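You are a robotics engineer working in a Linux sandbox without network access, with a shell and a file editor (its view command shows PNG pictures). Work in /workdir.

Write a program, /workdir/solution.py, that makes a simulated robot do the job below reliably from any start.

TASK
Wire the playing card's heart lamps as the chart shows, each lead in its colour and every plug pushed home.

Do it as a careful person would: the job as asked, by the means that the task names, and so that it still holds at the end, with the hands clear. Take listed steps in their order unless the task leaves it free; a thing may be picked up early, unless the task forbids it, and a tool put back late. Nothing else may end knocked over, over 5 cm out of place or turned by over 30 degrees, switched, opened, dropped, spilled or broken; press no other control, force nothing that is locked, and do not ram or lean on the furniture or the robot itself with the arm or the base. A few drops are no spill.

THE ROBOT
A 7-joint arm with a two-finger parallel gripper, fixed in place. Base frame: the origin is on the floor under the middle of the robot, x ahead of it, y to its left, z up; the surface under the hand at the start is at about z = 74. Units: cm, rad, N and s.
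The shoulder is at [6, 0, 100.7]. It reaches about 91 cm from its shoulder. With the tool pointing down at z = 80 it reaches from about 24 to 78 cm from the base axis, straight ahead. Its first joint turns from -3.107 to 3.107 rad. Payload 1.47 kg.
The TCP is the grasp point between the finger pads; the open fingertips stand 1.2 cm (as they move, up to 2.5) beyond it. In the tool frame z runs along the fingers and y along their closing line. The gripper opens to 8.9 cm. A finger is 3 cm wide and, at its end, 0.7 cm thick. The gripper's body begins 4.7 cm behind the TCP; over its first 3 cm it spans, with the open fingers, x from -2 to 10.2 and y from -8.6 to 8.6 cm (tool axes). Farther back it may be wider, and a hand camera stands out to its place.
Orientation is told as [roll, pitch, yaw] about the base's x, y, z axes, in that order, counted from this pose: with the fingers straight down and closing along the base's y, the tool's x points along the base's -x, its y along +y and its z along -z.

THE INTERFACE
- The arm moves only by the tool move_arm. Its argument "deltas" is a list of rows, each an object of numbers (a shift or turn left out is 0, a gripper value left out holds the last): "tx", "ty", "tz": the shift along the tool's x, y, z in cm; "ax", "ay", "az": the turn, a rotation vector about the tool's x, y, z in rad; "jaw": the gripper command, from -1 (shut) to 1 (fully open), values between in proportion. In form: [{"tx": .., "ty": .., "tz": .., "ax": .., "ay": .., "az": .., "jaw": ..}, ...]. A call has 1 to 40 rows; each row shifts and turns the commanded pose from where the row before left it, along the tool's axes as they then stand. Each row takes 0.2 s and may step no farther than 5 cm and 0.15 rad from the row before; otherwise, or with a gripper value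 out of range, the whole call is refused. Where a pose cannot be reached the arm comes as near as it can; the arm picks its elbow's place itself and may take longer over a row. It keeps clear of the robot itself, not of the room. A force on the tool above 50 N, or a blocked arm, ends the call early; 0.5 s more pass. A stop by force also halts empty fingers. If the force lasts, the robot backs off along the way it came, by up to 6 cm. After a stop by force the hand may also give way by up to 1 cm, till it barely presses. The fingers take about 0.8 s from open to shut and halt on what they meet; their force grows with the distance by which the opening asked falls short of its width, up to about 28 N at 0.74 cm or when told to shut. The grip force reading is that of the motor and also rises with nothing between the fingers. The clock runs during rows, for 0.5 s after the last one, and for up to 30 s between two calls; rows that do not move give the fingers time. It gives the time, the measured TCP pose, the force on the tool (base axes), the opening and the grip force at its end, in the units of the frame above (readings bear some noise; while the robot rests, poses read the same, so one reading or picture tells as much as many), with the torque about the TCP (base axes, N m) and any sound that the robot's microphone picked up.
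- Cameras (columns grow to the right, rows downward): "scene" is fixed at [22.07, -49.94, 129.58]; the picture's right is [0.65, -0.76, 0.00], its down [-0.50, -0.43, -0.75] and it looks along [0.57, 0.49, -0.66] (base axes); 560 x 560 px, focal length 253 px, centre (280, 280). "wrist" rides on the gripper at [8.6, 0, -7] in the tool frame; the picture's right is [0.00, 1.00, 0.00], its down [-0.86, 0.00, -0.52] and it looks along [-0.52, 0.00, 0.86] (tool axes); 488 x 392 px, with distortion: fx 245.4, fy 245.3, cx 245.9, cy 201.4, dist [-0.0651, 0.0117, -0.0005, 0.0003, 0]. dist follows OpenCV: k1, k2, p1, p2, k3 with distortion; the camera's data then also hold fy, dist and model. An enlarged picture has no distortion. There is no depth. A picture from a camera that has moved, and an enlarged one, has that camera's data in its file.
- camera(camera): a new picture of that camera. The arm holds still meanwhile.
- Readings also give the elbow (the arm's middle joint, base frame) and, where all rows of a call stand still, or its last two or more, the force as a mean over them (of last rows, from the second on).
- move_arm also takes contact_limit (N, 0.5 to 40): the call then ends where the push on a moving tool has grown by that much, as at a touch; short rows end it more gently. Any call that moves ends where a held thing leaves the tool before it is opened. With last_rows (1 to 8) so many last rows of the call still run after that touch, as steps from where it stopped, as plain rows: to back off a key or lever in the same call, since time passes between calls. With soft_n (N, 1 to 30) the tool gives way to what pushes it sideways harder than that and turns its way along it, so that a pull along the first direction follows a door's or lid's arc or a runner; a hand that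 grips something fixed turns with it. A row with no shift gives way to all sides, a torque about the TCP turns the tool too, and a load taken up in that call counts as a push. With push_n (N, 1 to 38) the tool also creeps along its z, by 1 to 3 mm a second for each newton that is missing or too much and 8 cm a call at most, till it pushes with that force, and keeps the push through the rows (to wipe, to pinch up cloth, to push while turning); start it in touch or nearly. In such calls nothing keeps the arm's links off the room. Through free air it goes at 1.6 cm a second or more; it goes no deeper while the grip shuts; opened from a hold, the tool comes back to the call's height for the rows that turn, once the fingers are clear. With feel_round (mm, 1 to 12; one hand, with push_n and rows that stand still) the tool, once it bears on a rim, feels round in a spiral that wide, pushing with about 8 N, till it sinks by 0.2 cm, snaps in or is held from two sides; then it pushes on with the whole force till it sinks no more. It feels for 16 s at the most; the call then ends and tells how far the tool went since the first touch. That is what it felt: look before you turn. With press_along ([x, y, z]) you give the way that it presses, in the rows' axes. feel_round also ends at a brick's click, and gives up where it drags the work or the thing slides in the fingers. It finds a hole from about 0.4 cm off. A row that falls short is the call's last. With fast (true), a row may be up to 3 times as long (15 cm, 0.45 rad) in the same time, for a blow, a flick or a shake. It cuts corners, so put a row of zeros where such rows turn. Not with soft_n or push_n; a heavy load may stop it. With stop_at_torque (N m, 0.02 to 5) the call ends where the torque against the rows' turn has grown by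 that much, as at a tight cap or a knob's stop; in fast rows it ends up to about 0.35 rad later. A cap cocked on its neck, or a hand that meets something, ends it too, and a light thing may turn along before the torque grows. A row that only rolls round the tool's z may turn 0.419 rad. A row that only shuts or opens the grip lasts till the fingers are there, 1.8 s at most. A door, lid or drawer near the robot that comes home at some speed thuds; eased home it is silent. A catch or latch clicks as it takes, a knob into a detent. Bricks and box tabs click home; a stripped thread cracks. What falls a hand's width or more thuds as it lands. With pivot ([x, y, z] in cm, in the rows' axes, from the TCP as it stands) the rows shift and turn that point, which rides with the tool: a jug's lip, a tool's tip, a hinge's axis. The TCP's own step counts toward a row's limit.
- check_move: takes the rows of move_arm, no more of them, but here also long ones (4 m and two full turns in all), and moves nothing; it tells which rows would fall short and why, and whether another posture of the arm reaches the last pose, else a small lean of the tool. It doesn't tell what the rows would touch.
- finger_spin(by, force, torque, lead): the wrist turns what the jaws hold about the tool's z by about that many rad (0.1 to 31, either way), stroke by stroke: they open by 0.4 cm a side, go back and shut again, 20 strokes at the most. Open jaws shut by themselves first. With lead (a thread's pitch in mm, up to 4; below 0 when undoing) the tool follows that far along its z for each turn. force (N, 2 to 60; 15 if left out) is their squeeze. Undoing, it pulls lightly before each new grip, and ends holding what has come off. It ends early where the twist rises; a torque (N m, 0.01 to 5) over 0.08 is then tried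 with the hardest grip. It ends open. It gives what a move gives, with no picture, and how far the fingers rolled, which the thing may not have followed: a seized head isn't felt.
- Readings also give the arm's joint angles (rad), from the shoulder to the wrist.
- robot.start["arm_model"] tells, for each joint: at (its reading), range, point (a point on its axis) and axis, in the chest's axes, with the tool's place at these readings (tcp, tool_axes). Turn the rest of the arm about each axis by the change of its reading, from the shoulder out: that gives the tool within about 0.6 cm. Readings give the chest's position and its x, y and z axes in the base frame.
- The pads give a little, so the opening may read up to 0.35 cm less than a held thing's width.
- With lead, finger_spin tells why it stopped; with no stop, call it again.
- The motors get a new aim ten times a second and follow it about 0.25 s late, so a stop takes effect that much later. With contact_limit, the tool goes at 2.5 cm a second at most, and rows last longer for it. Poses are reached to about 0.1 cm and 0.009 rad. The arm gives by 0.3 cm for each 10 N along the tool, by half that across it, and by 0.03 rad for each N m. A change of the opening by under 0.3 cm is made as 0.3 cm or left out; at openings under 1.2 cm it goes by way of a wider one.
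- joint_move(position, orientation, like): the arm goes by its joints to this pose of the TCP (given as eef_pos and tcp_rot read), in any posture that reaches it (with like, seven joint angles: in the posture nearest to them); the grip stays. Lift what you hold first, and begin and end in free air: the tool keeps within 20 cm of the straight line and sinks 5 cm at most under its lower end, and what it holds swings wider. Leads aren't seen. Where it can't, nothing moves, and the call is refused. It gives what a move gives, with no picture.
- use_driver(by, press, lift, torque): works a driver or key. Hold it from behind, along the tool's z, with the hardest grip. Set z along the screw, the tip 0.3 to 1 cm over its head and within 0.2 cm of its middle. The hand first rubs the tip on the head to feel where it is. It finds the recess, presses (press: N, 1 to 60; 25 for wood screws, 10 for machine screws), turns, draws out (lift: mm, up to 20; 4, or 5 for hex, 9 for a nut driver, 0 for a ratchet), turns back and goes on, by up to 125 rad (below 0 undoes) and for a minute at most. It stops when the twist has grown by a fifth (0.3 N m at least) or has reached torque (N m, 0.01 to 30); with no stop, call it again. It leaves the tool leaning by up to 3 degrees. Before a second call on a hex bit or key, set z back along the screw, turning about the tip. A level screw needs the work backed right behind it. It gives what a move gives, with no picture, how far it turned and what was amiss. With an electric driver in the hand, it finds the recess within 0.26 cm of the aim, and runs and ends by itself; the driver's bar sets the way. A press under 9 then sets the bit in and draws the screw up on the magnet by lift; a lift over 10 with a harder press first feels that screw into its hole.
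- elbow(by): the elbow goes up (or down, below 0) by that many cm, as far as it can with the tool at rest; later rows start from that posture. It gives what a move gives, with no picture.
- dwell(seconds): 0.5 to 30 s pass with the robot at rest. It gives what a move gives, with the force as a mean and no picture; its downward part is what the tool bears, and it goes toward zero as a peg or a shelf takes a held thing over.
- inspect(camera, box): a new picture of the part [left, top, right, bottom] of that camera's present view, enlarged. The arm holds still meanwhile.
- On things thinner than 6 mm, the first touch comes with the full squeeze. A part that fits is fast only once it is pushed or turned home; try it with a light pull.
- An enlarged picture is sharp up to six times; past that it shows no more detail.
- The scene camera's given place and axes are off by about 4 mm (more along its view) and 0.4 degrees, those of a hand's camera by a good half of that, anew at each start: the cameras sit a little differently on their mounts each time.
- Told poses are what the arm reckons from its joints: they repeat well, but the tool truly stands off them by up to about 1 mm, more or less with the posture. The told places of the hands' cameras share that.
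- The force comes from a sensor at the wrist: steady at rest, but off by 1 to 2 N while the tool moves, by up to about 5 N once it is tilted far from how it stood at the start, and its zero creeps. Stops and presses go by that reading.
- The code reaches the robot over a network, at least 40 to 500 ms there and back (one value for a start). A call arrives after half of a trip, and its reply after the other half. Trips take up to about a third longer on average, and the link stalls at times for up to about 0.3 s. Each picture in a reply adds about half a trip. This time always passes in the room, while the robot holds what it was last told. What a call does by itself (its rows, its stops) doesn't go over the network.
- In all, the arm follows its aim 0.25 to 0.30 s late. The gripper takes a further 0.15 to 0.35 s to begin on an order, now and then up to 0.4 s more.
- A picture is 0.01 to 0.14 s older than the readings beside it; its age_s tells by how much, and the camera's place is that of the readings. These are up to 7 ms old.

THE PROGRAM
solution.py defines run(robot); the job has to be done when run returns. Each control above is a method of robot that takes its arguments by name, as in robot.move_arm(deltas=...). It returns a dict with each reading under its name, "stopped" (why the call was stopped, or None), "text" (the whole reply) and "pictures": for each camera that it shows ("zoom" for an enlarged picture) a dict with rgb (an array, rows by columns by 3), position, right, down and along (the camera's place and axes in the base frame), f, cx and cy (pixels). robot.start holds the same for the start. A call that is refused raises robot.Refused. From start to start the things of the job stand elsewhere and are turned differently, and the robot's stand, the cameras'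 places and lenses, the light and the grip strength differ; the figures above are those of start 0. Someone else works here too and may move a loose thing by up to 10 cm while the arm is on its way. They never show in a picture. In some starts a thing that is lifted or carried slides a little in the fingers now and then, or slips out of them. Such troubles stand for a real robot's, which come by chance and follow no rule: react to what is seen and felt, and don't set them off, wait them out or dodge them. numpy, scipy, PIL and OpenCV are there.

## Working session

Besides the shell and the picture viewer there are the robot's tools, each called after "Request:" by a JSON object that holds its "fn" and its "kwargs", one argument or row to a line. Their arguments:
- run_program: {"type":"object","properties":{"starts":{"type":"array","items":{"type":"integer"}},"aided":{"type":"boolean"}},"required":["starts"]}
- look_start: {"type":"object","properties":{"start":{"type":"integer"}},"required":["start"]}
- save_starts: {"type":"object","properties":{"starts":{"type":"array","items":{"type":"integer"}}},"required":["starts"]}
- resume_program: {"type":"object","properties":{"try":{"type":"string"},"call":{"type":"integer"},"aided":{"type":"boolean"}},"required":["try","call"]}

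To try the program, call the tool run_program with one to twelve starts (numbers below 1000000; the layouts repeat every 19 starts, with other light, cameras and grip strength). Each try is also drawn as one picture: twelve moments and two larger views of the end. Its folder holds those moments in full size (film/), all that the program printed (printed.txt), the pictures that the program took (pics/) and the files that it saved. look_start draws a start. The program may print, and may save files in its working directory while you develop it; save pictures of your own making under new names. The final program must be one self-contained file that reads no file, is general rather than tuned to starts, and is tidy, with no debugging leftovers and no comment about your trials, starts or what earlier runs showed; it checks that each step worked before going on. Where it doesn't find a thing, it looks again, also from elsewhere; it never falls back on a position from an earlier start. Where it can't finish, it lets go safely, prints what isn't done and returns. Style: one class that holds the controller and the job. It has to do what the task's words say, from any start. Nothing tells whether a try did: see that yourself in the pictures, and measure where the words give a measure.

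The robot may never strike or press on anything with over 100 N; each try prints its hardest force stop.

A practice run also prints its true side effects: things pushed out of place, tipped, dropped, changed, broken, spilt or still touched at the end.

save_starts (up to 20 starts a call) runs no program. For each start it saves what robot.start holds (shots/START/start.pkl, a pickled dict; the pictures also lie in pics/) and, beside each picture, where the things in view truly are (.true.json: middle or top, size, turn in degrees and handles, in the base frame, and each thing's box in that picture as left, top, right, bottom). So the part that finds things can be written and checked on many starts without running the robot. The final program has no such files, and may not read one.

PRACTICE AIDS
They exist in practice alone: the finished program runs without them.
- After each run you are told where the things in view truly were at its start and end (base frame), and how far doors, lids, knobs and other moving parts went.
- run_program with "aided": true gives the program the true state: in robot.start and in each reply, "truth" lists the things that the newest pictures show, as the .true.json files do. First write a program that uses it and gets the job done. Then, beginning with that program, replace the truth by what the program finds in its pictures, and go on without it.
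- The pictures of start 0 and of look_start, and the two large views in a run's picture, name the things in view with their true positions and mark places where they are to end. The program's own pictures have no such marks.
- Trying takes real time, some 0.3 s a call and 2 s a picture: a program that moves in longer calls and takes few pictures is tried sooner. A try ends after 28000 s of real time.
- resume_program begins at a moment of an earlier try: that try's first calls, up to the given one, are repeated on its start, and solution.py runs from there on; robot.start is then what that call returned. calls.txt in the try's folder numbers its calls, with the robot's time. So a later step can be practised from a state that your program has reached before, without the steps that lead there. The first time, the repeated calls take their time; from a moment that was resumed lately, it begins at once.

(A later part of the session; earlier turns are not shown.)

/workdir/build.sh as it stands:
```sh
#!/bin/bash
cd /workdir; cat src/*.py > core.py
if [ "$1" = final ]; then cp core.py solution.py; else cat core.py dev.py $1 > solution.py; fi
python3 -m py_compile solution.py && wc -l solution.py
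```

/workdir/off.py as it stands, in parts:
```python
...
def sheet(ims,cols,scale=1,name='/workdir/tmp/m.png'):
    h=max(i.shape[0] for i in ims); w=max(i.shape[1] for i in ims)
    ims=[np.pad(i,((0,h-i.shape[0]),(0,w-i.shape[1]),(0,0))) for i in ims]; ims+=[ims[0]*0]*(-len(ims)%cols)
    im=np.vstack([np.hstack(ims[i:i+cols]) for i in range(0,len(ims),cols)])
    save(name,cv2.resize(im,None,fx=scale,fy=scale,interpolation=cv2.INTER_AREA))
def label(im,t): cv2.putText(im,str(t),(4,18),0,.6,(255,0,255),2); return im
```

Request:
{"fn": "run_program", "kwargs": {
  "starts": [81,82,83,84,86,87,88,89,90,91,92,96]
}}

```text
start 81: the program ran to its end; ended at 2080 s after 1130 calls; force stops 0; side effects: none; picture: runs/044_start81/film.png
truly, at the start (base frame, cm): red lead middle [60.0, 26.0, 74.2]; red plug middle [71.3, 30.2, 74.6], turned -80.0 degrees; red plug middle [72.0, 25.8, 74.6], turned -80.0 degrees; blue lead middle [52.6, -39.6, 74.2]; blue plug middle [61.6, -31.3, 74.6], turned -57.0 degrees; blue plug middle [64.0, -35.0, 74.6], turned -57.0 degrees; green lead middle [65.8, -40.9, 74.3]; green plug middle [77.3, -34.8, 74.6], turned -70.0 degrees; green plug middle [77.1, -39.6, 74.6], turned -66.0 degrees; green lead middle [59.1, -47.3, 74.3]; green plug middle [70.9, -46.1, 74.6], turned -100.0 degrees; green plug middle [71.3, -51.0, 74.6], turned -97.0 degrees; green lead middle [56.6, 16.4, 74.2]; green plug middle [67.5, 20.1, 74.6], turned -67.0 degrees; green plug middle [69.2, 16.1, 74.6], turned -67.0 degrees; green lead middle [52.9, 35.6, 74.2]
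truly, at the end (base frame, cm): red lead middle [55.5, 2.6, 76.6]; red plug middle [70.4, -3.4, 76.1], turned -90.0 degrees; red plug middle [55.0, -2.8, 76.0], turned -90.0 degrees; blue lead middle [56.9, -15.8, 76.9]; blue plug middle [55.2, -11.7, 76.0], turned -90.0 degrees; blue plug middle [70.7, -7.0, 76.0], turned -90.0 degrees; green lead middle [52.9, -23.0, 78.2]; green plug middle [55.2, -19.7, 76.0], turned -90.0 degrees; green plug middle [70.7, -23.3, 76.0], turned -90.0 degrees; green lead middle [60.8, -18.9, 77.3]; green plug middle [70.7, -10.6, 76.0], turned -90.0 degrees; green plug middle [70.7, -19.7, 76.0], turned -90.0 degrees; green lead middle [48.4, -6.8, 75.2]; green plug middle [55.2, -23.3, 76.0], turned -89.0 degrees; green plug middle [55.2, 9.3, 76.0], turned 90.0 degrees; green lead middle [54.8, 12.9, 75.7]
green lead: 2 OUT to 3 IN
green lead: 3 OUT to 4 IN
green lead: 2 IN to 1 OUT
red lead: battery to controller POWER
button: the fingers did not close on a cable; trying again
blue lead: button to controller BUTTON
controller OUT: the fingers did not close on a cable; trying again
controller OUT: the fingers did not close on a cable; trying again
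controller OUT: the fingers did not close on a cable; trying again
controller OUT: the fingers did not close on a cable; trying again
controller OUT: the plug sits askew in the fingers; trying again
controller OUT: the fingers landed on something; trying again
controller OUT: the plug sits askew in the fingers; trying again
green lead: 1 IN to controller OUT
2 IN: the plug stands out by 0.07 cm; pushing it home
1 OUT: the plug stands out by 0.08 cm; pushing it home

start 82: the program ran to its end; ended at 1245 s after 641 calls; force stops 0; side effects: none; picture: runs/044_start82/film.png
truly, at the start (base frame, cm): red lead middle [68.9, 35.8, 74.2]; red plug middle [80.0, 40.6, 74.6], turned -77.0 degrees; blue lead middle [72.2, -30.7, 74.2]; green lead middle [67.0, -40.4, 74.2]; green plug middle [77.1, -33.9, 74.6], turned -68.0 degrees; green plug middle [78.8, -37.9, 74.6], turned -68.0 degrees; green lead middle [48.0, -35.2, 74.2]; green plug middle [59.9, -38.2, 74.6], turned -115.0 degrees; green plug middle [58.1, -42.2, 74.6], turned -115.0 degrees; green lead middle [60.4, 35.2, 74.3]; green plug middle [72.7, 32.0, 74.6], turned -107.0 degrees; green plug middle [70.1, 28.7, 74.6], turned -108.0 degrees; green lead middle [50.9, 54.3, 74.2]; green plug middle [61.8, 48.6, 74.6], turned -128.0 degrees; green plug middle [59.2, 45.1, 74.6], turned -128.0 degrees
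truly, at the end (base frame, cm): red lead middle [55.4, 12.5, 76.5]; red plug middle [70.5, 6.6, 76.0], turned -90.0 degrees; red plug middle [55.0, 7.2, 76.0], turned -90.0 degrees; blue lead middle [55.7, -4.0, 76.4]; blue plug middle [55.2, -1.7, 76.0], turned -90.0 degrees; blue plug middle [70.7, 3.0, 76.0], turned -90.0 degrees; green lead middle [60.4, -6.6, 77.3]; green plug middle [70.7, -9.7, 76.0], turned -90.0 degrees; green plug middle [70.7, -0.6, 76.0], turned -90.0 degrees; green lead middle [54.7, -16.5, 75.6]; green plug middle [55.2, -9.7, 76.0], turned -90.0 degrees; green plug middle [70.7, -13.3, 76.0], turned -90.0 degrees; green lead middle [54.7, 22.7, 75.5]; green plug middle [70.7, 19.3, 76.0], turned -90.0 degrees; green plug middle [55.2, 15.7, 76.0], turned -90.0 degrees; green lead middle [47.3, 3.0, 74.7]
green lead: 2 OUT to 3 IN
green lead: 3 OUT to 4 IN
green lead: 2 IN to 1 OUT
red lead: battery to controller POWER
blue lead: button to controller BUTTON
green lead: 1 IN to controller OUT

start 83: the program ran to its end; ended at 1193 s after 662 calls; force stops 0; side effects: none; picture: runs/044_start83/film.png
truly, at the start (base frame, cm): red lead middle [50.2, 25.6, 74.4]; red plug middle [60.8, 29.7, 74.6], turned -70.0 degrees; red plug middle [62.4, 25.5, 74.6], turned -70.0 degrees; blue lead middle [56.5, -22.4, 74.2]; blue plug middle [68.9, -21.0, 74.6], turned -101.0 degrees; blue plug middle [68.1, -25.3, 74.6], turned -101.0 degrees; green lead middle [66.3, -35.4, 74.2]; green lead middle [62.2, -51.6, 74.2]; green plug middle [71.9, -44.0, 74.6], turned -62.0 degrees; green plug middle [73.9, -47.8, 74.6], turned -62.0 degrees; green lead middle [61.1, 34.3, 74.2]; green plug middle [73.4, 35.5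, 74.6], turned -95.0 degrees; green plug middle [73.0, 31.1, 74.6], turned -95.0 degrees; green lead middle [59.2, 53.4, 74.2]; green plug middle [70.6, 48.7, 74.6], turned -122.0 degrees; green plug middle [68.3, 45.0, 74.6], turned -122.0 degrees
truly, at the end (base frame, cm): red lead middle [55.5, 12.8, 76.6]; red plug middle [70.5, 6.6, 76.0], turned -90.0 degrees; red plug middle [55.0, 7.2, 76.0], turned -90.0 degrees; blue lead middle [56.5, -6.2, 76.4]; blue plug middle [55.2, -1.7, 76.0], turned -90.0 degrees; blue plug middle [70.7, 3.0, 76.0], turned -89.0 degrees; green lead middle [53.4, -13.2, 76.2]; green plug middle [55.2, -9.7, 76.0], turned -90.0 degrees; green plug middle [70.7, -13.3, 76.0], turned -90.0 degrees; green lead middle [59.8, -5.3, 78.0]; green plug middle [70.7, -9.7, 76.0], turned -90.0 degrees; green plug middle [70.7, -0.6, 76.0], turned -90.0 degrees; green lead middle [47.4, 3.2, 74.6]; green plug middle [55.2, 19.3, 76.0], turned -90.0 degrees; green plug middle [55.2, -13.2, 76.0], turned -91.0 degrees; green lead middle [54.1, 22.1, 75.6]
green lead: 2 OUT to 3 IN
green lead: 3 OUT to 4 IN
green lead: 2 IN to 1 OUT
red lead: battery to controller POWER
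blue lead: button to controller BUTTON
green lead: 1 IN to controller OUT

start 84: the program ran to its end; ended at 1448 s after 712 calls; force stops 0; side effects: none; picture: runs/044_start84/film.png
truly, at the start (base frame, cm): red lead middle [70.1, 33.8, 74.2]; red plug middle [78.1, 42.9, 74.6], turned -52.0 degrees; red plug middle [80.8, 39.4, 74.6], turned -52.0 degrees; blue lead middle [52.2, -22.6, 74.2]; blue plug middle [64.0, -19.2, 74.6], turned -84.0 degrees; blue plug middle [64.4, -23.6, 74.6], turned -84.0 degrees; green lead middle [69.4, -28.7, 74.2]; green plug middle [81.8, -27.5, 74.6], turned -102.0 degrees; green plug middle [80.9, -31.8, 74.6], turned -102.0 degrees; green lead middle [70.2, -36.4, 74.2]; green plug middle [82.5, -36.9, 74.6], turned -103.0 degrees; green lead middle [55.0, 26.5, 74.3]; green plug middle [65.6, 31.0, 74.6], turned -63.0 degrees; green plug middle [67.6, 27.1, 74.6], turned -63.0 degrees; green lead middle [49.1, 42.1, 74.2]; green plug middle [58.7, 49.7, 74.6], turned -62.0 degrees
truly, at the end (base frame, cm): red lead middle [54.6, 11.7, 76.3]; red plug middle [70.5, 6.6, 76.0], turned -90.0 degrees; red plug middle [55.0, 7.2, 76.0], turned -90.0 degrees; blue lead middle [58.3, 4.4, 78.0]; blue plug middle [70.7, 3.0, 76.0], turned -90.0 degrees; blue plug middle [55.2, -1.7, 76.0], turned -90.0 degrees; green lead middle [55.0, -17.3, 75.0]; green plug middle [55.2, -9.7, 76.0], turned -90.0 degrees; green plug middle [70.7, -13.3, 76.0], turned -90.0 degrees; green lead middle [59.5, -5.1, 76.9]; green plug middle [70.7, -9.7, 76.0], turned -90.0 degrees; green plug middle [70.7, -0.6, 76.0], turned -90.0 degrees; green lead middle [55.4, 23.7, 75.0]; green plug middle [70.7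, 19.3, 76.0], turned -90.0 degrees; green plug middle [55.2, 15.7, 76.0], turned -90.0 degrees; green lead middle [47.3, 3.0, 74.7]
green lead: 2 OUT to 3 IN
green lead: 3 OUT to 4 IN
green lead: 2 IN to 1 OUT
red lead: battery to controller POWER
blue lead: button to controller BUTTON
green lead: 1 IN to controller OUT

start 86: the program ran to its end; ended at 1408 s after 728 calls; force stops 0; side effects: none; picture: runs/044_start86/film.png
truly, at the start (base frame, cm): red lead middle [71.9, 29.3, 74.3]; red plug middle [83.7, 27.6, 74.6], turned -103.0 degrees; red plug middle [82.6, 23.5, 74.6], turned -108.0 degrees; blue lead middle [57.2, -31.7, 74.2]; blue plug middle [69.6, -30.4, 74.6], turned -102.0 degrees; blue plug middle [68.7, -34.7, 74.6], turned -102.0 degrees; green lead middle [71.6, -37.5, 74.2]; green plug middle [81.7, -30.4, 74.6], turned -68.0 degrees; green plug middle [83.4, -34.5, 74.6], turned -68.0 degrees; green lead middle [63.0, -53.2, 74.2]; green plug middle [75.0, -50.4, 74.6], turned -66.0 degrees; green lead middle [49.2, 16.2, 74.2]; green plug middle [60.3, 20.4, 74.6], turned -72.0 degrees; green plug middle [61.7, 16.2, 74.6], turned -72.0 degrees; green lead middle [68.8, 36.9, 74.4]; green plug middle [80.2, 42.0, 74.6], turned -77.0 degrees
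truly, at the end (base frame, cm): red lead middle [54.9, 2.1, 76.4]; red plug middle [70.5, -3.4, 76.0], turned -90.0 degrees; red plug middle [55.0, -2.8, 76.0], turned -90.0 degrees; blue lead middle [56.9, -15.0, 76.8]; blue plug middle [55.2, -11.7, 76.0], turned -90.0 degrees; blue plug middle [70.7, -7.0, 76.0], turned -90.0 degrees; green lead middle [54.3, -26.2, 75.6]; green plug middle [55.2, -19.7, 76.0], turned -90.0 degrees; green plug middle [70.7, -23.3, 76.0], turned -90.0 degrees; green lead middle [59.7, -15.2, 78.0]; green plug middle [70.7, -19.7, 76.0], turned -90.0 degrees; green plug middle [70.7, -10.6, 76.0], turned -90.0 degrees; green lead middle [48.4, -7.4, 75.3]; green plug middle [55.2, -23.3, 76.0], turned -90.0 degrees; green plug middle [55.2, 9.3, 76.0], turned 91.0 degrees; green lead middle [53.3, 7.8, 76.8]
green lead: 2 OUT to 3 IN
green lead: 3 OUT to 4 IN
green lead: 2 IN to 1 OUT
red lead: battery to controller POWER
blue lead: button to controller BUTTON
green lead: 1 IN to controller OUT

start 87: the program ran to its end; ended at 1321 s after 755 calls; force stops 0; side effects: none; picture: runs/044_start87/film.png
truly, at the start (base frame, cm): red lead middle [49.1, 33.8, 74.2]; red plug middle [61.0, 31.8, 74.6], turned -110.0 degrees; red plug middle [59.5, 27.7, 74.6], turned -110.0 degrees; blue lead middle [56.8, -31.5, 74.4]; green lead middle [67.3, -34.7, 74.2]; green lead middle [61.4, -47.7, 74.2]; green plug middle [73.5, -49.4, 74.6], turned -108.0 degrees; green plug middle [72.2, -53.6, 74.6], turned -108.0 degrees; green lead middle [66.5, 22.7, 74.3]; green plug middle [79.0, 21.3, 74.6], turned -120.0 degrees; green plug middle [76.8, 17.5, 74.6], turned -120.0 degrees; green lead middle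 [67.4, 26.8, 74.2]; green plug middle [76.3, 35.3, 74.6], turned -57.0 degrees; green plug middle [78.7, 31.6, 74.6], turned -57.0 degrees
truly, at the end (base frame, cm): red lead middle [55.4, 2.6, 76.5]; red plug middle [70.5, -3.4, 76.0], turned -90.0 degrees; red plug middle [55.0, -2.8, 76.0], turned -90.0 degrees; blue lead middle [53.9, -12.5, 76.1]; blue plug middle [70.7, -7.0, 76.0], turned -90.0 degrees; blue plug middle [55.2, -11.7, 76.0], turned -90.0 degrees; green lead middle [60.1, -15.5, 78.8]; green plug middle [70.7, -19.7, 76.0], turned -90.0 degrees; green plug middle [70.7, -10.6, 76.0], turned -90.0 degrees; green lead middle [57.0, -16.5, 77.8]; green plug middle [55.2, -19.7, 76.0], turned -90.0 degrees; green plug middle [70.7, -23.3, 76.0], turned -90.0 degrees; green lead middle [47.4, -7.4, 74.8]; green plug middle [55.2, 9.3, 76.0], turned -90.0 degrees; green plug middle [55.2, -23.3, 76.0], turned -90.0 degrees; green lead middle [54.7, 12.7, 75.6]
green lead: 2 OUT to 3 IN
green lead: 3 OUT to 4 IN
green lead: 2 IN to 1 OUT
red lead: battery to controller POWER
button: the fingers did not close on a cable; trying again
blue lead: button to controller BUTTON
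green lead: 1 IN to controller OUT

start 88: the program ran to its end; ended at 1171 s after 709 calls; force stops 0; side effects: none; picture: runs/044_start88/film.png
truly, at the start (base frame, cm): red lead middle [61.9, 24.7, 74.2]; red plug middle [73.8, 26.0, 74.6], turned -94.0 degrees; red plug middle [73.5, 21.6, 74.6], turned -94.0 degrees; blue lead middle [49.3, -38.3, 74.3]; blue plug middle [61.7, -37.9, 74.6], turned -99.0 degrees; blue plug middle [60.9, -42.3, 74.6], turned -97.0 degrees; green lead middle [64.0, -42.7, 74.2]; green plug middle [75.7, -39.0, 74.6], turned -83.0 degrees; green plug middle [76.3, -43.4, 74.6], turned -83.0 degrees; green lead middle [60.4, -50.5, 74.2]; green plug middle [72.6, -48.7, 74.6], turned -92.0 degrees; green plug middle [72.5, -53.1, 74.6], turned -92.0 degrees; green lead middle [48.2, 11.2, 74.2]; green plug middle [59.8, 15.3, 74.6], turned -81.0 degrees; green plug middle [60.5, 10.9, 74.6], turned -81.0 degrees; green lead middle [61.4, 33.0, 74.2]
truly, at the end (base frame, cm): red lead middle [55.6, -2.4, 76.5]; red plug middle [70.5, -8.4, 76.0], turned -90.0 degrees; red plug middle [55.0, -7.8, 76.0], turned -90.0 degrees; blue lead middle [54.9, -18.3, 76.0]; blue plug middle [55.2, -16.7, 76.0], turned -90.0 degrees; blue plug middle [70.7, -12.0, 76.0], turned -90.0 degrees; green lead middle [59.9, -20.4, 77.3]; green plug middle [70.7, -24.7, 76.0], turned -90.0 degrees; green plug middle [70.7, -15.6, 76.0], turned -90.0 degrees; green lead middle [54.8, -31.8, 75.6]; green plug middle [55.2, -24.7, 76.0], turned -90.0 degrees; green plug middle [70.7, -28.3, 76.0], turned -90.0 degrees; green lead middle [49.0, -11.6, 74.8]; green plug middle [55.2, -28.3, 76.0], turned -90.0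 degrees; green plug middle [55.2, 4.3, 76.0], turned -90.0 degrees; green lead middle [54.7, 7.8, 75.6]
green lead: 2 OUT to 3 IN
green lead: 3 OUT to 4 IN
green lead: 2 IN to 1 OUT
red lead: battery to controller POWER
blue lead: button to controller BUTTON
green lead: 1 IN to controller OUT

start 89: the program ran to its end; ended at 1265 s after 639 calls; force stops 0; side effects: none; picture: runs/044_start89/film.png
truly, at the start (base frame, cm): red lead middle [53.8, 27.2, 74.3]; red plug middle [65.4, 31.1, 74.6], turned -79.0 degrees; red plug middle [65.4, 27.8, 74.6], turned -83.0 degrees; blue lead middle [71.5, -32.2, 74.2]; green lead middle [53.2, -45.3, 74.2]; green plug middle [64.6, -40.7, 74.6], turned -78.0 degrees; green plug middle [65.5, -45.0, 74.6], turned -78.0 degrees; green lead middle [50.8, -53.3, 74.2]; green plug middle [62.4, -49.2, 74.6], turned -81.0 degrees; green plug middle [63.1, -53.5, 74.6], turned -81.0 degrees; green lead middle [61.2, 23.8, 74.2]; green plug middle [73.3, 25.6, 74.6], turned -89.0 degrees; green plug middle [73.2, 21.3, 74.6], turned -91.0 degrees; green lead middle [71.5, 32.8, 74.2]; green plug middle [81.9, 34.4, 74.6], turned -66.0 degrees; green plug middle [83.8, 30.4, 74.6], turned -66.0 degrees
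truly, at the end (base frame, cm): red lead middle [55.7, 2.8, 76.5]; red plug middle [70.5, -3.4, 76.0], turned -90.0 degrees; red plug middle [55.0, -2.8, 76.0], turned -90.0 degrees; blue lead middle [55.9, -14.0, 76.6]; blue plug middle [55.2, -11.7, 76.0], turned -90.0 degrees; blue plug middle [70.7, -7.0, 76.0], turned -90.0 degrees; green lead middle [54.8, -26.7, 75.6]; green plug middle [55.2, -19.7, 76.0], turned -90.0 degrees; green plug middle [70.7, -23.3, 76.0], turned -90.0 degrees; green lead middle [59.6, -15.3, 77.6]; green plug middle [70.7, -19.7, 76.0], turned -90.0 degrees; green plug middle [70.7, -10.6, 76.0], turned -90.0 degrees; green lead middle [47.4, -6.9, 74.7]; green plug middle [55.2, 9.3, 76.0], turned -90.0 degrees; green plug middle [55.2, -23.3, 76.0], turned -90.0 degrees; green lead middle [56.2, 14.2, 75.1]
green lead: 2 OUT to 3 IN
green lead: 3 OUT to 4 IN
green lead: 2 IN to 1 OUT
red lead: battery to controller POWER
blue lead: button to controller BUTTON
green lead: 1 IN to controller OUT

start 90: the program ran to its end; ended at 1228 s after 686 calls; force stops 0; side effects: none; picture: runs/044_start90/film.png
truly, at the start (base frame, cm): red lead middle [69.2, 38.0, 74.2]; blue lead middle [57.4, -26.9, 74.2]; blue plug middle [69.1, -30.8, 74.6], turned -98.0 degrees; green lead middle [69.9, -35.9, 74.2]; green plug middle [81.8, -39.1, 74.6], turned -120.0 degrees; green plug middle [79.6, -42.9, 74.6], turned -120.0 degrees; green lead middle [49.5, -37.4, 74.2]; green plug middle [60.3, -43.3, 74.6], turned -129.0 degrees; green plug middle [57.6, -46.7, 74.6], turned -129.0 degrees; green lead middle [68.2, 34.0, 74.3]; green lead middle [61.8, 39.0, 74.4]; green plug middle [72.5, 45.3, 74.6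], turned -70.0 degrees; green plug middle [73.9, 41.1, 74.6], turned -71.0 degrees
truly, at the end (base frame, cm): red lead middle [55.4, 7.4, 76.5]; red plug middle [70.5, 1.6, 76.0], turned -90.0 degrees; red plug middle [55.0, 2.2, 76.0], turned -90.0 degrees; blue lead middle [56.3, -9.5, 76.6]; blue plug middle [55.2, -6.7, 76.0], turned -90.0 degrees; blue plug middle [70.7, -2.0, 76.0], turned -90.0 degrees; green lead middle [59.9, -10.7, 77.6]; green plug middle [70.7, -14.7, 76.0], turned -90.0 degrees; green plug middle [70.7, -5.6, 76.0], turned -90.0 degrees; green lead middle [53.9, -20.7, 75.7]; green plug middle [55.2, -14.7, 76.0], turned -90.0 degrees; green plug middle [70.7, -18.3, 76.0], turned -90.0 degrees; green lead middle [47.2, -2.1, 74.7]; green plug middle [55.2, 14.3, 76.0], turned -90.0 degrees; green plug middle [55.2, -18.3, 76.0], turned -90.0 degrees; green lead middle [54.7, 17.7, 75.6]
green lead: 2 OUT to 3 IN
green lead: 3 OUT to 4 IN
green lead: 2 IN to 1 OUT
red lead: battery to controller POWER
blue lead: button to controller BUTTON
green lead: 1 IN to controller OUT

start 91: the program ran to its end; ended at 1241 s after 640 calls; force stops 0; side effects: none; picture: runs/044_start91/film.png
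truly, at the start (base frame, cm): red lead middle [50.0, 32.0, 74.2]; red plug middle [62.0, 31.4, 74.6], turned -102.0 degrees; red plug middle [61.0, 27.1, 74.6], turned -103.0 degrees; blue lead middle [69.0, -44.5, 74.2]; green lead middle [56.7, -32.8, 74.2]; green lead middle [48.3, -55.9, 74.2]; green lead middle [67.4, 29.7, 74.2]; green plug middle [79.2, 26.1, 74.6], turned -117.0 degrees; green plug middle [77.1, 22.1, 74.6], turned -117.0 degrees; green lead middle [70.1, 40.4, 74.2]; green plug middle [82.4, 39.5, 74.6], turned -104.0 degrees; green plug middle [81.3, 35.3, 74.6], turned -104.0 degrees
truly, at the end (base frame, cm): red lead middle [55.4, 2.5, 76.5]; red plug middle [70.5, -3.4, 76.0], turned -90.0 degrees; red plug middle [55.0, -2.8, 76.0], turned -90.0 degrees; blue lead middle [55.1, -13.6, 76.3]; blue plug middle [55.2, -11.7, 76.0], turned -90.0 degrees; blue plug middle [70.7, -7.0, 76.0], turned -90.0 degrees; green lead middle [54.6, -26.5, 75.6]; green plug middle [55.2, -19.7, 76.0], turned -90.0 degrees; green plug middle [70.7, -23.3, 76.0], turned -90.0 degrees; green lead middle [59.6, -15.2, 77.4]; green plug middle [70.7, -19.7, 76.0], turned -90.0 degrees; green plug middle [70.7, -10.6, 76.0], turned -90.0 degrees; green lead middle [48.7, -7.1, 74.7]; green plug middle [55.2, -23.3, 76.0], turned -90.0 degrees; green plug middle [55.2, 9.3, 76.0], turned -90.0 degrees; green lead middle [54.7, 12.8, 75.6]
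green lead: 2 OUT to 3 IN
green lead: 3 OUT to 4 IN
green lead: 2 IN to 1 OUT
red lead: battery to controller POWER
blue lead: button to controller BUTTON
green lead: 1 IN to controller OUT

start 92: the program ran to its end; ended at 1290 s after 595 calls; force stops 0; side effects: none; picture: runs/044_start92/film.png
truly, at the start (base frame, cm): red lead middle [49.1, 30.1, 74.2]; red plug middle [60.9, 32.6, 74.6], turned -88.0 degrees; red plug middle [61.1, 28.2, 74.6], turned -88.0 degrees; blue lead middle [70.0, -41.7, 74.2]; blue plug middle [80.0, -34.6, 74.6], turned -65.0 degrees; blue plug middle [81.9, -38.6, 74.6], turned -65.0 degrees; green lead middle [51.5, -38.5, 74.2]; green plug middle [63.1, -34.4, 74.6], turned -81.0 degrees; green plug middle [63.9, -38.7, 74.6], turned -81.0 degrees; green lead middle [54.5, -57.7, 74.2]; green plug middle [65.1, -51.5, 74.6], turned -70.0 degrees; green plug middle [66.6, -55.7, 74.6], turned -70.0 degrees; green lead middle [53.1, 20.7, 74.2]; green plug middle [65.3, 19.0, 74.6], turned -108.0 degrees; green plug middle [63.9, 14.9, 74.6], turned -107.0 degrees; green lead middle [63.6, 45.3, 74.2]
truly, at the end (base frame, cm): red lead middle [55.4, 2.5, 76.5]; red plug middle [70.5, -3.4, 76.0], turned -90.0 degrees; red plug middle [55.0, -2.8, 76.0], turned -90.0 degrees; blue lead middle [55.1, -13.5, 76.3]; blue plug middle [55.2, -11.7, 76.0], turned -90.0 degrees; blue plug middle [70.7, -7.0, 76.0], turned -90.0 degrees; green lead middle [54.8, -26.7, 75.6]; green plug middle [55.2, -19.7, 76.0], turned -90.0 degrees; green plug middle [70.7, -23.3, 76.0], turned -90.0 degrees; green lead middle [59.6, -15.1, 77.4]; green plug middle [70.7, -19.7, 76.0], turned -90.0 degrees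; green plug middle [70.7, -10.6, 76.0], turned -90.0 degrees; green lead middle [48.7, -6.9, 74.7]; green plug middle [55.2, -23.3, 76.0], turned -90.0 degrees; green plug middle [55.2, 9.3, 76.0], turned -90.0 degrees; green lead middle [54.7, 12.8, 75.6]
green lead: 2 OUT to 3 IN
green lead: 3 OUT to 4 IN
green lead: 2 IN to 1 OUT
red lead: battery to controller POWER
blue lead: button to controller BUTTON
green lead: 1 IN to controller OUT

start 96: the program ran to its end; ended at 1378 s after 669 calls; force stops 1, the hardest at 50 N; side effects: none; picture: runs/044_start96/film.png
truly, at the start (base frame, cm): red lead middle [46.4, 28.2, 74.2]; red plug middle [58.3, 30.0, 74.6], turned -92.0 degrees; red plug middle [58.2, 25.6, 74.6], turned -92.0 degrees; blue lead middle [70.3, -28.2, 74.2]; blue plug middle [82.0, -23.9, 74.6], turned -91.0 degrees; blue plug middle [81.9, -28.2, 74.6], turned -91.0 degrees; green lead middle [52.6, -38.5, 74.2]; green plug middle [63.9, -33.6, 74.6], turned -77.0 degrees; green plug middle [64.9, -37.9, 74.6], turned -77.0 degrees; green lead middle [61.6, -56.1, 74.2]; green plug middle [70.9, -48.8, 74.6], turned -53.0 degrees; green plug middle [73.5, -52.3, 74.6], turned -53.0 degrees; green lead middle [54.2, 24.7, 74.3]; green plug middle [65.4, 24.6, 74.6], turned -84.0 degrees; green plug middle [65.9, 20.2, 74.6], turned -84.0 degrees; green lead middle [69.1, 25.0, 74.3]
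truly, at the end (base frame, cm): red lead middle [55.3, 7.4, 76.6]; red plug middle [70.5, 1.6, 76.0], turned -90.0 degrees; red plug middle [55.0, 2.2, 76.0], turned -90.0 degrees; blue lead middle [57.7, -11.9, 76.4]; blue plug middle [55.2, -6.7, 76.0], turned -90.0 degrees; blue plug middle [70.7, -2.0, 76.0], turned -89.0 degrees; green lead middle [53.8, -19.6, 75.9]; green plug middle [55.2, -14.7, 76.0], turned -90.0 degrees; green plug middle [70.7, -18.3, 76.0], turned -90.0 degrees; green lead middle [59.7, -10.2, 77.4]; green plug middle [70.7, -14.7, 76.0], turned -90.0 degrees; green plug middle [70.7, -5.6, 76.0], turned -90.0 degrees; green lead middle [49.1, -0.3, 74.9]; green plug middle [55.2, -18.3, 76.0], turned -90.0 degrees; green plug middle [55.2, 14.3, 76.0], turned -90.0 degrees; green lead middle [53.4, 14.0, 76.1]
green lead: 2 OUT to 3 IN
green lead: 3 OUT to 4 IN
green lead: 2 IN to 1 OUT
red lead: battery to controller POWER
blue lead: button to controller BUTTON
green lead: 1 IN to controller OUT
```

```bash
cd /workdir; ls runs/044_start96 | head; head -5 runs/044_start96/calls.txt | cut -c1-250; grep -n -i "force\b\|50 N\|above\|blocked" runs/044_start96/calls.txt | cut -c1-260 | head; ls runs/044_start96/pics | wc -l; ls runs/044_start96/pics | head -5
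```

```text
calls.txt
film
film.png
pics
printed.txt
solution.py
1 1.9 s move_arm
2 5.8 s joint_move
3 6.1 s inspect
4 6.6 s inspect
5 8.9 s joint_move
434
000_scene.json
000_scene.png
000_wrist.json
000_wrist.png
004_zoom.json
```

View /workdir/runs/044_start96/film.png

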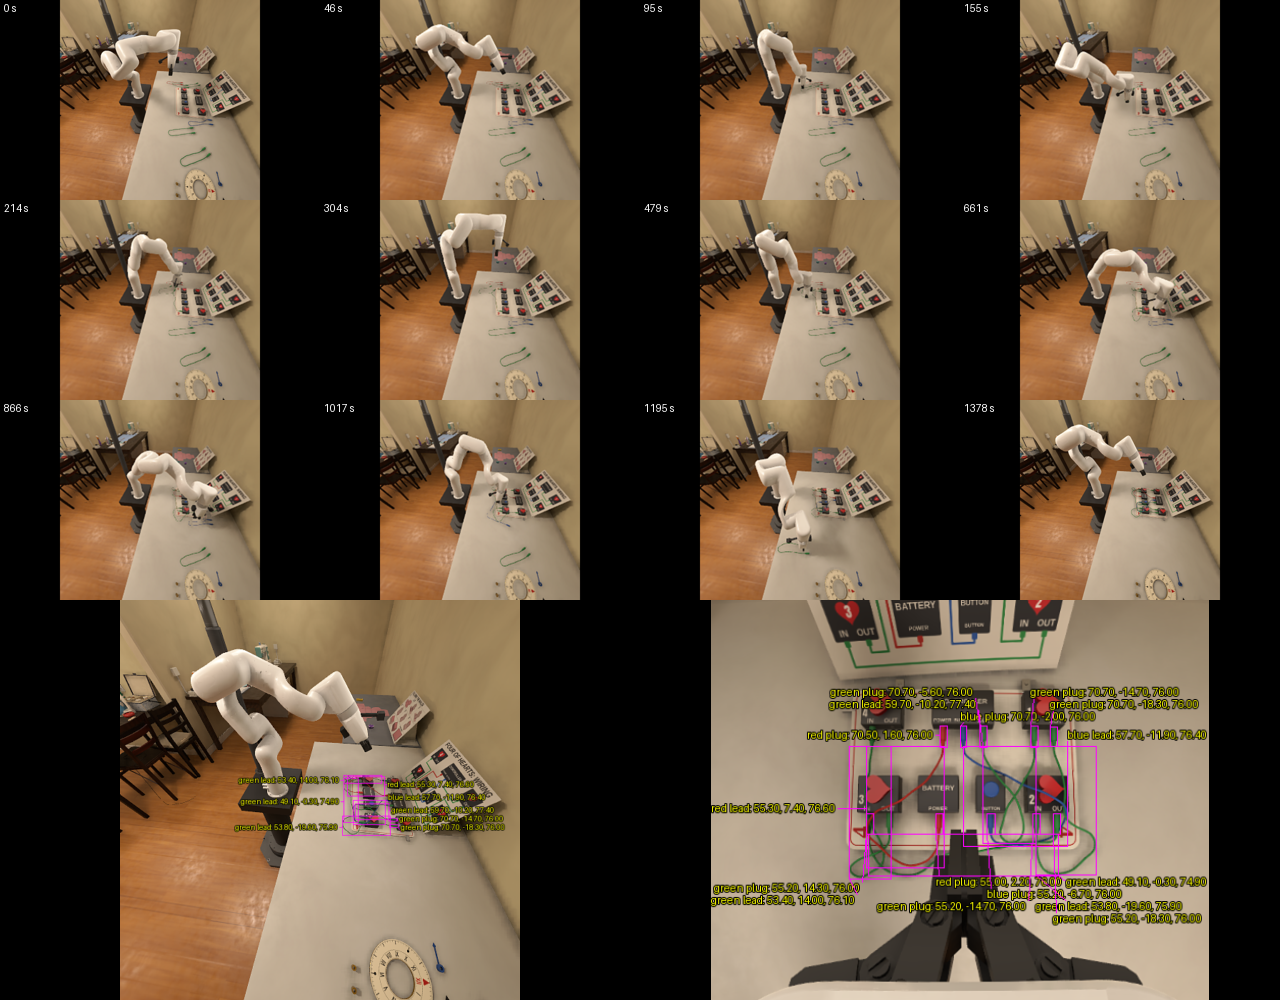

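```bash
cd /workdir && awk '{print $4,$5,$6,$7,$8,$9}' runs/044_start96/calls.txt | sort | uniq -c | sort -rn | head -20; cat runs/044_start96/printed.txt; ls runs/044_start96/film; cat rs.py; cat pv.py
```

```text
    340 move_arm     
    215 inspect     
    102 joint_move     
      8 elbow     
      4 dwell     
green lead: 2 OUT to 3 IN
green lead: 3 OUT to 4 IN
green lead: 2 IN to 1 OUT
red lead: battery to controller POWER
blue lead: button to controller BUTTON
green lead: 1 IN to controller OUT
00_0s.png
01_46s.png
02_95s.png
03_155s.png
04_214s.png
05_304s.png
06_479s.png
07_661s.png
08_866s.png
09_1017s.png
10_1195s.png
11_1378s.png
"""rs.py run start pic body.py : builds solution.py that resumes with the state saved at that pic; body defines main(w)"""
from off import *
import re,base64,subprocess
run,start,n,body=sys.argv[1:5]; d=shots(run,start)[int(n)]
st=pickle.load(open(f'/workdir/shots/{int(start)%19}/start.pkl','rb')) if not glob.glob(f'shots/{start}/start.pkl') else pickle.load(open(f'shots/{start}/start.pkl','rb'))
felt={};name=None
for l in open(f'runs/{run}_start{start}/log.txt'):
    m=re.search(r'>find_socket (.*)$',l)
    if m: name=m.group(1)
    m=re.search(r'find_socket -> (\[.*\])',l)
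    if m: felt[name]=eval(m.group(1))
S=dict(start={k:st[k] for k in('arm_model','chest position')},card=list(map(float,d['card'])),table=float(d['table']),white=d['white'].tolist(),seated=d['seated'],felt=felt,eye=(d['rot'].T@(d['eye']-d['pos'])).tolist())
open('xr.py','w').write(f'''
RS={S!r}
def DEV_MAIN(robot):
    s=dict(robot.start); s.update(RS['start']); type(robot).start=s
    w=CardWirer(robot); w.card=np.array(RS['card']); w.table=RS['table']; w.white=np.array(RS['white']); w.seated=dict(RS['seated']); w.eye=np.array(RS['eye'])
    w.felt={{k:np.array(v) for k,v in RS['felt'].items() if k in w.seated}}; w.home={{k:v-1.1*w.heading(w.card[2]) for k,v in w.felt.items()}}
    main(w)
'''+open(body).read())
subprocess.run(['./build.sh','xr.py'])
# pv.py run start cols scale n...
from off import *
S=shots(sys.argv[1],sys.argv[2]); sheet([label(gam(getpic(S[int(n)])),n) for n in sys.argv[5:]],int(sys.argv[3]),float(sys.argv[4]))
```

```bash
cd /workdir && cat > cs.py <<'EOF'
import sys
L=[l.split() for l in open(f'runs/{sys.argv[1]}/calls.txt')]
t=0;o=[]
for n,c,_,k in L:
    c=float(c); s={'move_arm':'m','inspect':'.','joint_move':'J','elbow':'E','dwell':'D'}[k]
    o.append(('\n%s@%d '%(n,c) if s=='J' and o and o[-1].strip()[0]=='m' else '')+(s if s=='.' else '%s%.1f'%(s,c-t))); t=c
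print(' '.join(o))
EOF
python3 cs.py 044_start96
```

```text
m1.9 
2@5 J3.9 . . J2.3 . . J4.5 m2.5 D1.4 D1.3 D1.3 D1.4 . m1.8 m4.9 m3.3 m1.3 m5.4 m1.6 
21@42 J2.1 . . J2.3 . . J4.1 . . J2.1 . . m3.8 
34@61 J2.3 . m4.0 . m1.2 m3.1 m1.6 m1.5 m16.0 m1.6 m2.6 m1.8 m1.2 m5.3 m1.8 
49@106 J2.5 . . J2.2 . . m3.5 
56@118 J5.4 . J1.5 . m3.8 . m1.3 m3.5 m1.7 . m3.7 . m18.5 m5.8 m3.1 . m1.9 m2.4 m1.3 m1.6 . m1.5 m2.6 m2.6 m1.5 m1.1 m1.9 m4.8 m1.5 
85@191 J3.1 . J2.7 . . J2.3 . . m4.1 
94@206 J3.5 . J1.5 . m3.8 . m1.2 m2.5 m1.4 m1.7 m2.5 m1.6 m1.3 m5.1 m1.4 
109@235 J3.6 . . J2.3 . . m3.8 
116@246 J3.2 . J1.5 . m3.9 . m1.3 m3.5 m1.7 . m3.7 . m4.2 E1.5 m3.1 . m1.9 m2.4 m1.3 m1.6 . m1.5 m2.6 m2.5 m1.5 m1.1 m1.8 m4.8 m1.7 
145@301 J3.3 . J2.8 . . J2.1 . . m3.3 
154@313 J2.1 . m4.0 . m1.3 m3.2 m1.4 m1.5 m4.9 m1.3 m2.6 m1.5 m1.2 m5.2 m1.7 
169@346 J2.3 . . J2.2 . . m3.4 
176@357 J3.5 . J1.5 . m3.8 . m1.3 m3.5 m1.6 . m3.6 . m6.1 E1.4 m3.0 . m1.9 m2.5 m1.5 m1.4 . m1.4 m2.4 m2.5 m1.6 m1.0 m2.0 m4.6 m1.7 
205@413 J3.5 . J2.8 . . J2.3 . . m3.8 
214@426 J1.5 . m4.2 . m1.4 m3.0 m1.6 m1.5 m3.3 m1.4 m2.7 m1.5 m1.2 m5.3 m1.7 
229@457 J2.1 . . J2.3 . . m3.8 
236@470 J4.8 . J2.0 . m3.9 . m1.2 m3.6 m1.9 . m3.7 . m13.2 E1.9 m3.1 . m1.8 m2.1 m1.5 m1.5 . m1.4 m3.3 m2.5 m1.4 m1.1 m1.9 m4.7 m1.7 
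265@537 J4.8 . J2.7 . . J2.1 . . m3.7 
274@552 J5.1 . J2.4 . m4.6 . m1.3 m3.7 m1.4 . m4.6 . m11.1 m2.9 . m1.8 m2.4 m1.5 m1.5 . m1.4 m2.7 m2.4 m1.5 m1.1 m2.3 m4.7 m1.6 
302@617 J5.3 . J2.9 . . J2.1 . . m3.7 
311@633 J5.7 . J2.5 . m4.5 . m1.2 m3.6 m1.6 . m3.6 . m8.7 m3.1 . m1.9 m2.0 m1.5 m1.5 . m1.5 m2.9 m2.5 m1.5 m1.0 m1.9 m4.7 m1.5 
339@694 J5.1 . J3.0 . . J2.1 . . m2.8 
348@709 J5.1 . J2.2 . m4.6 . m1.3 m3.5 m1.7 . m3.7 . m10.7 E2.0 m3.0 . m1.8 m2.5 m1.4 m1.4 . m1.5 m2.6 m2.5 m1.5 m1.1 m1.9 m4.8 m1.7 
377@773 J4.3 . J3.0 . . J2.1 . . m2.8 
386@787 J3.4 . J1.7 . m3.8 . m1.3 m3.4 m1.8 . m3.7 . m12.2 E1.6 m3.1 . m2.1 m2.3 m1.3 m1.6 . m1.7 m2.9 m2.5 m1.5 m1.1 m2.0 m4.7 m1.5 
415@851 J4.3 . J3.6 . . J2.3 . . m3.5 
424@865 J2.9 . m4.2 . m1.3 m3.1 m1.7 m1.5 m8.9 m1.5 m2.5 m1.4 m1.3 m5.2 m1.7 
439@902 J2.0 . . J2.2 . . m3.6 
446@915 J5.3 . J2.2 . m3.8 . m2.1 m2.2 m2.1 m1.5 m1.5 m1.7 . m3.5 . m13.1 m3.7 m2.3 m1.5 m5.1 m1.8 
467@970 J5.0 . . J2.2 . . m3.2 
474@981 J4.3 . J1.7 . m3.9 . m1.3 m3.5 m1.7 . m3.7 . m4.4 E2.2 m3.1 . m1.9 m2.4 m1.6 m1.5 . m1.4 m2.7 m2.5 m1.5 m1.1 m2.1 m4.8 m1.4 
503@1039 J4.7 . J3.8 . . J2.9 . . m3.0 
512@1056 J5.5 . J1.6 . m3.8 . m1.3 m3.5 m1.6 . m3.6 . m13.2 E1.6 m3.1 . m1.8 m2.2 m1.3 m1.6 . m1.5 m2.9 m2.5 m1.6 m1.1 m1.8 m4.7 m1.7 
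541@1121 J4.4 . J2.8 . . J2.2 . . m4.1 
550@1135 J2.9 . m4.1 . m1.3 m3.3 m1.8 m1.5 m13.6 m1.8 m2.0 m1.7 m1.2 m5.0 m1.8 
565@1177 J2.8 . . J2.0 . . m3.1 
572@1189 J4.6 . J1.6 . m3.8 . m1.3 m3.5 m1.7 . m3.7 . m18.8 m3.2 . m1.9 m2.2 m1.5 m1.4 . m1.5 m2.6 m2.5 m1.5 m1.1 m2.0 m4.7 m1.8 
600@1258 J5.1 . J3.6 . . J2.8 . . m3.3 
609@1273 J2.5 . J2.4 . m4.7 . m1.3 m3.5 m1.7 . m3.7 . m16.2 E1.5 m3.1 . m1.8 m2.3 m1.3 m2.4 . m2.2 m3.0 m2.5 m1.5 m1.1 m2.1 m4.7 m1.5 
638@1344 J4.1 . J2.6 . J1.5 . J1.9 . J2.1 . J1.8 . J1.4 . J3.2 . J1.9 . J1.5 . J1.5 . J1.6 . J1.4 . J2.9 . . J2.3 . .
```

```bash
cd /workdir && cp solution.py final_044.py && cat > solution.py <<'EOF'
def run(robot):
    print(robot.start['text'])
EOF
sed -n 444,468p runs/044_start96/calls.txt
```

```text
444 906.5 s inspect
445 910.1 s move_arm
446 915.4 s joint_move
447 915.7 s inspect
448 917.9 s joint_move
449 918.3 s inspect
450 922.1 s move_arm
451 922.5 s inspect
452 924.6 s move_arm
453 926.8 s move_arm
454 928.9 s move_arm
455 930.4 s move_arm
456 931.9 s move_arm
457 933.6 s move_arm
458 934.0 s inspect
459 937.5 s move_arm
460 937.9 s inspect
461 951.0 s move_arm
462 954.7 s move_arm
463 957.0 s move_arm
464 958.5 s move_arm
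465 963.6 s move_arm
466 965.4 s move_arm
467 970.4 s joint_move
468 970.8 s inspect
```

Request:
{"fn": "resume_program", "kwargs": {
  "try": "044_start96",
  "call": 457
}}

```text
start 96: the program ran to its end; ended at 934 s after 0 calls; force stops 1, the hardest at 50 N; side effects: card blue lead a is still touched; picture: runs/045_start96/film.png
truly, at the start (base frame, cm): red lead middle [46.4, 28.2, 74.2]; red plug middle [58.3, 30.0, 74.6], turned -92.0 degrees; red plug middle [58.2, 25.6, 74.6], turned -92.0 degrees; blue lead middle [70.3, -28.2, 74.2]; blue plug middle [82.0, -23.9, 74.6], turned -91.0 degrees; blue plug middle [81.9, -28.2, 74.6], turned -91.0 degrees; green lead middle [52.6, -38.5, 74.2]; green plug middle [63.9, -33.6, 74.6], turned -77.0 degrees; green plug middle [64.9, -37.9, 74.6], turned -77.0 degrees; green lead middle [61.6, -56.1, 74.2]; green plug middle [70.9, -48.8, 74.6], turned -53.0 degrees; green plug middle [73.5, -52.3, 74.6], turned -53.0 degrees; green lead middle [54.2, 24.7, 74.3]; green plug middle [65.4, 24.6, 74.6], turned -84.0 degrees; green plug middle [65.9, 20.2, 74.6], turned -84.0 degrees; green lead middle [69.1, 25.0, 74.3]
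truly, at the end (base frame, cm): blue lead middle [50.9, -33.7, 74.2]; blue plug middle [62.9, -29.9, 74.6], turned -92.0 degrees; blue plug middle [62.0, -32.4, 74.6], turned -85.0 degrees; green lead middle [54.8, -21.8, 75.6]; green plug middle [70.7, -18.3, 76.0], turned -90.0 degrees; green lead middle [61.6, -56.1, 74.2]; green plug middle [70.9, -48.8, 74.6], turned -53.0 degrees; green plug middle [73.5, -52.3, 74.6], turned -53.0 degrees; green lead middle [49.1, -0.3, 74.9]; long minute hand middle [76.3, -64.5, 74.5], turned 0.0 degrees; dial ring middle [63.8, -70.5, 74.4], turned -90.0 degrees; dial pillar middle [50.3, -70.0, 75.0], turned 90.0 degrees; wiring chart middle [92.8, 1.4, 87.3], turned -87.0 degrees
clock: 933.6
eef_pos: [61.83, -29.9, 76.89]
tcp_rot: [0.0, 0.007, -0.035]
force: [0.4, 0.1, 0.4]
mean force: [0.33, 0.12, 0.46]
ft_torque: [-0.02, 0.07, 0.0]
opening: 1.16
gripper_force: 27.8
joint angles: [-0.442, 0.794, -0.065, 1.47, 0.056, 0.885, 2.655]
elbow: [28.1, -10.81, 117.51]
joints allow a turn about the tool's z of: [0.698, -6.283]
chest position: [-0.0, -0.02, 100.7]
chest axes: [[1.0, 0.0, 0.0], [0.0, 1.0, 0.0], [0.0, 0.0, 1.0]]
stops so far: 1, the hardest at 50 N
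```

```bash
cd /workdir && cp final_044.py solution.py && cat > zv.py <<'EOF'
# zv.py rundir cols scale callnumbers...
from off import *
d=sys.argv[1]; ims=[]
for n in sys.argv[4:]:
    f=sorted(glob.glob(f'runs/{d}/pics/*_zoom.png'),key=lambda f:abs(int(f.split('/')[-1].split('_')[0])-int(n)))[0]
    im=cv2.imread(f)[...,::-1]; ims.append(label((255*(im/255.)**0.75).astype(np.uint8).copy(),f.split('/')[-1][:4]))
sheet(ims,int(sys.argv[2]),float(sys.argv[3]))
EOF
ls runs/044_start96/pics/*zoom.png | sed 's/.*\///;s/_zoom.png//' | tr '\n' ' '; echo; grep -c inspect runs/044_start96/calls.txt; grep -n inspect runs/044_start96/calls.txt | awk -F: '{print $1}' | awk '$1>=420 && $1<=470{printf "%s(%d) ",$1,NR}'
```

```text
004 005 007 008 017 027 028 031 032 035 036 038 039 043 046 063 064 067 068 072 074 076 081 084 090 095 107 110 111 113 114 118 120 122 135 136 138 139 143 145 147 152 154 159 164 175 178 179 181 182 185 187 202 203 205 206 209 211 214 218 220 225 230 241 243 244 246 247 250 253 267 268 270 271 274 276 278 283 285 290 295 306 308 309 311 312 315 317 319 324 326 329 334 345 347 348 350 351 355 357 359 363 365 369 374 384 387 388 390 391 394 396 398 402 404 409 414 424 426 427 430 431 434 436 438 442 444 449 454 464 466 467 469 470 474 476 489 490 492 493 497 499 501 508 510 519 520 522 523 526 528 530 534 536 540 546 556 558 559 561 562 565 567 569 573 576 580 585 595 597 598 600 601 605 607 620 621 623 624 627 629 632 636 638 641 646 657 659 660 662 663 666 668 670 674 676 680 685 696 698 700 702 704 706 708 710 712 714 716 718 720 722 723 725 726 
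215
421(133) 422(134) 425(135) 427(136) 440(137) 441(138) 443(139) 444(140) 447(141) 449(142) 451(143) 458(144) 460(145) 468(146) 469(147) 
```

```bash
cd /workdir && cat > zv.py <<'EOF'
# zv.py rundir cols scale callnumbers... (the picture taken at or last before each call)
from off import *
d=sys.argv[1]; ims=[]
F=sorted(glob.glob(f'runs/{d}/pics/*_zoom.png'),key=lambda f:int(f.split('/')[-1].split('_')[0]))
C=np.array([int(l.split()[0]) for l in open(f'runs/{d}/calls.txt') if 'inspect' in l])
for n in sys.argv[4:]:
    i=np.searchsorted(C,int(n),'right')-1
    im=cv2.imread(F[i])[...,::-1]; ims.append(label((255*(im/255.)**0.75).astype(np.uint8).copy(),C[i]))
sheet(ims,int(sys.argv[2]),float(sys.argv[3]))
EOF
python3 zv.py 044_start96 3 0.6 425 427 449 451 458 460
```

```text
(no output)
```

View /workdir/tmp/m.png

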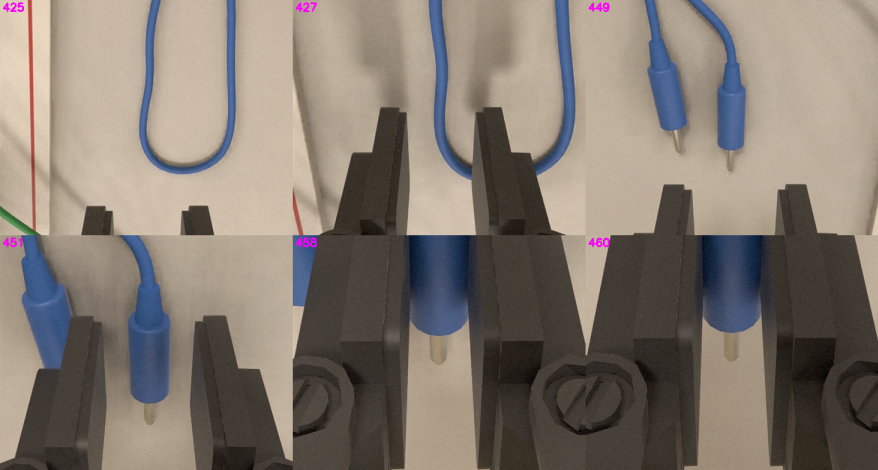

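```bash
cd /workdir && cat > solution.py <<'EOF'
def run(robot):
    print(robot.start['text'])
EOF
```

```text
(no output)
```

Request:
{"fn": "resume_program", "kwargs": {
  "try": "044_start96",
  "call": 452
}}

```text
start 96: the program ran to its end; ended at 925 s after 0 calls; force stops 1, the hardest at 50 N; side effects: none; picture: runs/046_start96/film.png
truly, at the start (base frame, cm): red lead middle [46.4, 28.2, 74.2]; red plug middle [58.3, 30.0, 74.6], turned -92.0 degrees; red plug middle [58.2, 25.6, 74.6], turned -92.0 degrees; blue lead middle [70.3, -28.2, 74.2]; blue plug middle [82.0, -23.9, 74.6], turned -91.0 degrees; blue plug middle [81.9, -28.2, 74.6], turned -91.0 degrees; green lead middle [52.6, -38.5, 74.2]; green plug middle [63.9, -33.6, 74.6], turned -77.0 degrees; green plug middle [64.9, -37.9, 74.6], turned -77.0 degrees; green lead middle [61.6, -56.1, 74.2]; green plug middle [70.9, -48.8, 74.6], turned -53.0 degrees; green plug middle [73.5, -52.3, 74.6], turned -53.0 degrees; green lead middle [54.2, 24.7, 74.3]; green plug middle [65.4, 24.6, 74.6], turned -84.0 degrees; green plug middle [65.9, 20.2, 74.6], turned -84.0 degrees; green lead middle [69.1, 25.0, 74.3]
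truly, at the end (base frame, cm): blue lead middle [50.9, -33.7, 74.2]; blue plug middle [62.9, -29.8, 74.6], turned -91.0 degrees; blue plug middle [61.9, -32.3, 74.6], turned -83.0 degrees; green lead middle [54.8, -21.8, 75.6]; green plug middle [70.7, -18.3, 76.0], turned -90.0 degrees; green lead middle [61.6, -56.1, 74.2]; green plug middle [70.9, -48.8, 74.6], turned -53.0 degrees; green plug middle [73.5, -52.3, 74.6], turned -53.0 degrees; green lead middle [49.1, -0.3, 74.9]; long minute hand middle [76.3, -64.5, 74.5], turned 0.0 degrees; dial ring middle [63.8, -70.5, 74.4], turned -90.0 degrees; dial pillar middle [50.3, -70.0, 75.0], turned 90.0 degrees; wiring chart middle [92.8, 1.4, 87.3], turned -87.0 degrees
clock: 924.6
eef_pos: [61.78, -29.96, 77.93]
tcp_rot: [0.0, 0.007, -0.037]
force: [0.3, -0.2, 0.5]
ft_torque: [0.03, 0.06, 0.02]
opening: 2.2
gripper_force: 0.1
joint angles: [-0.447, 0.775, -0.059, 1.47, 0.051, 0.904, 2.656]
elbow: [27.73, -10.81, 118.0]
joints allow a turn about the tool's z of: [0.698, -6.283]
chest position: [-0.0, -0.02, 100.7]
chest axes: [[1.0, 0.0, 0.0], [0.0, 1.0, 0.0], [0.0, 0.0, 1.0]]
stops so far: 1, the hardest at 50 N
```

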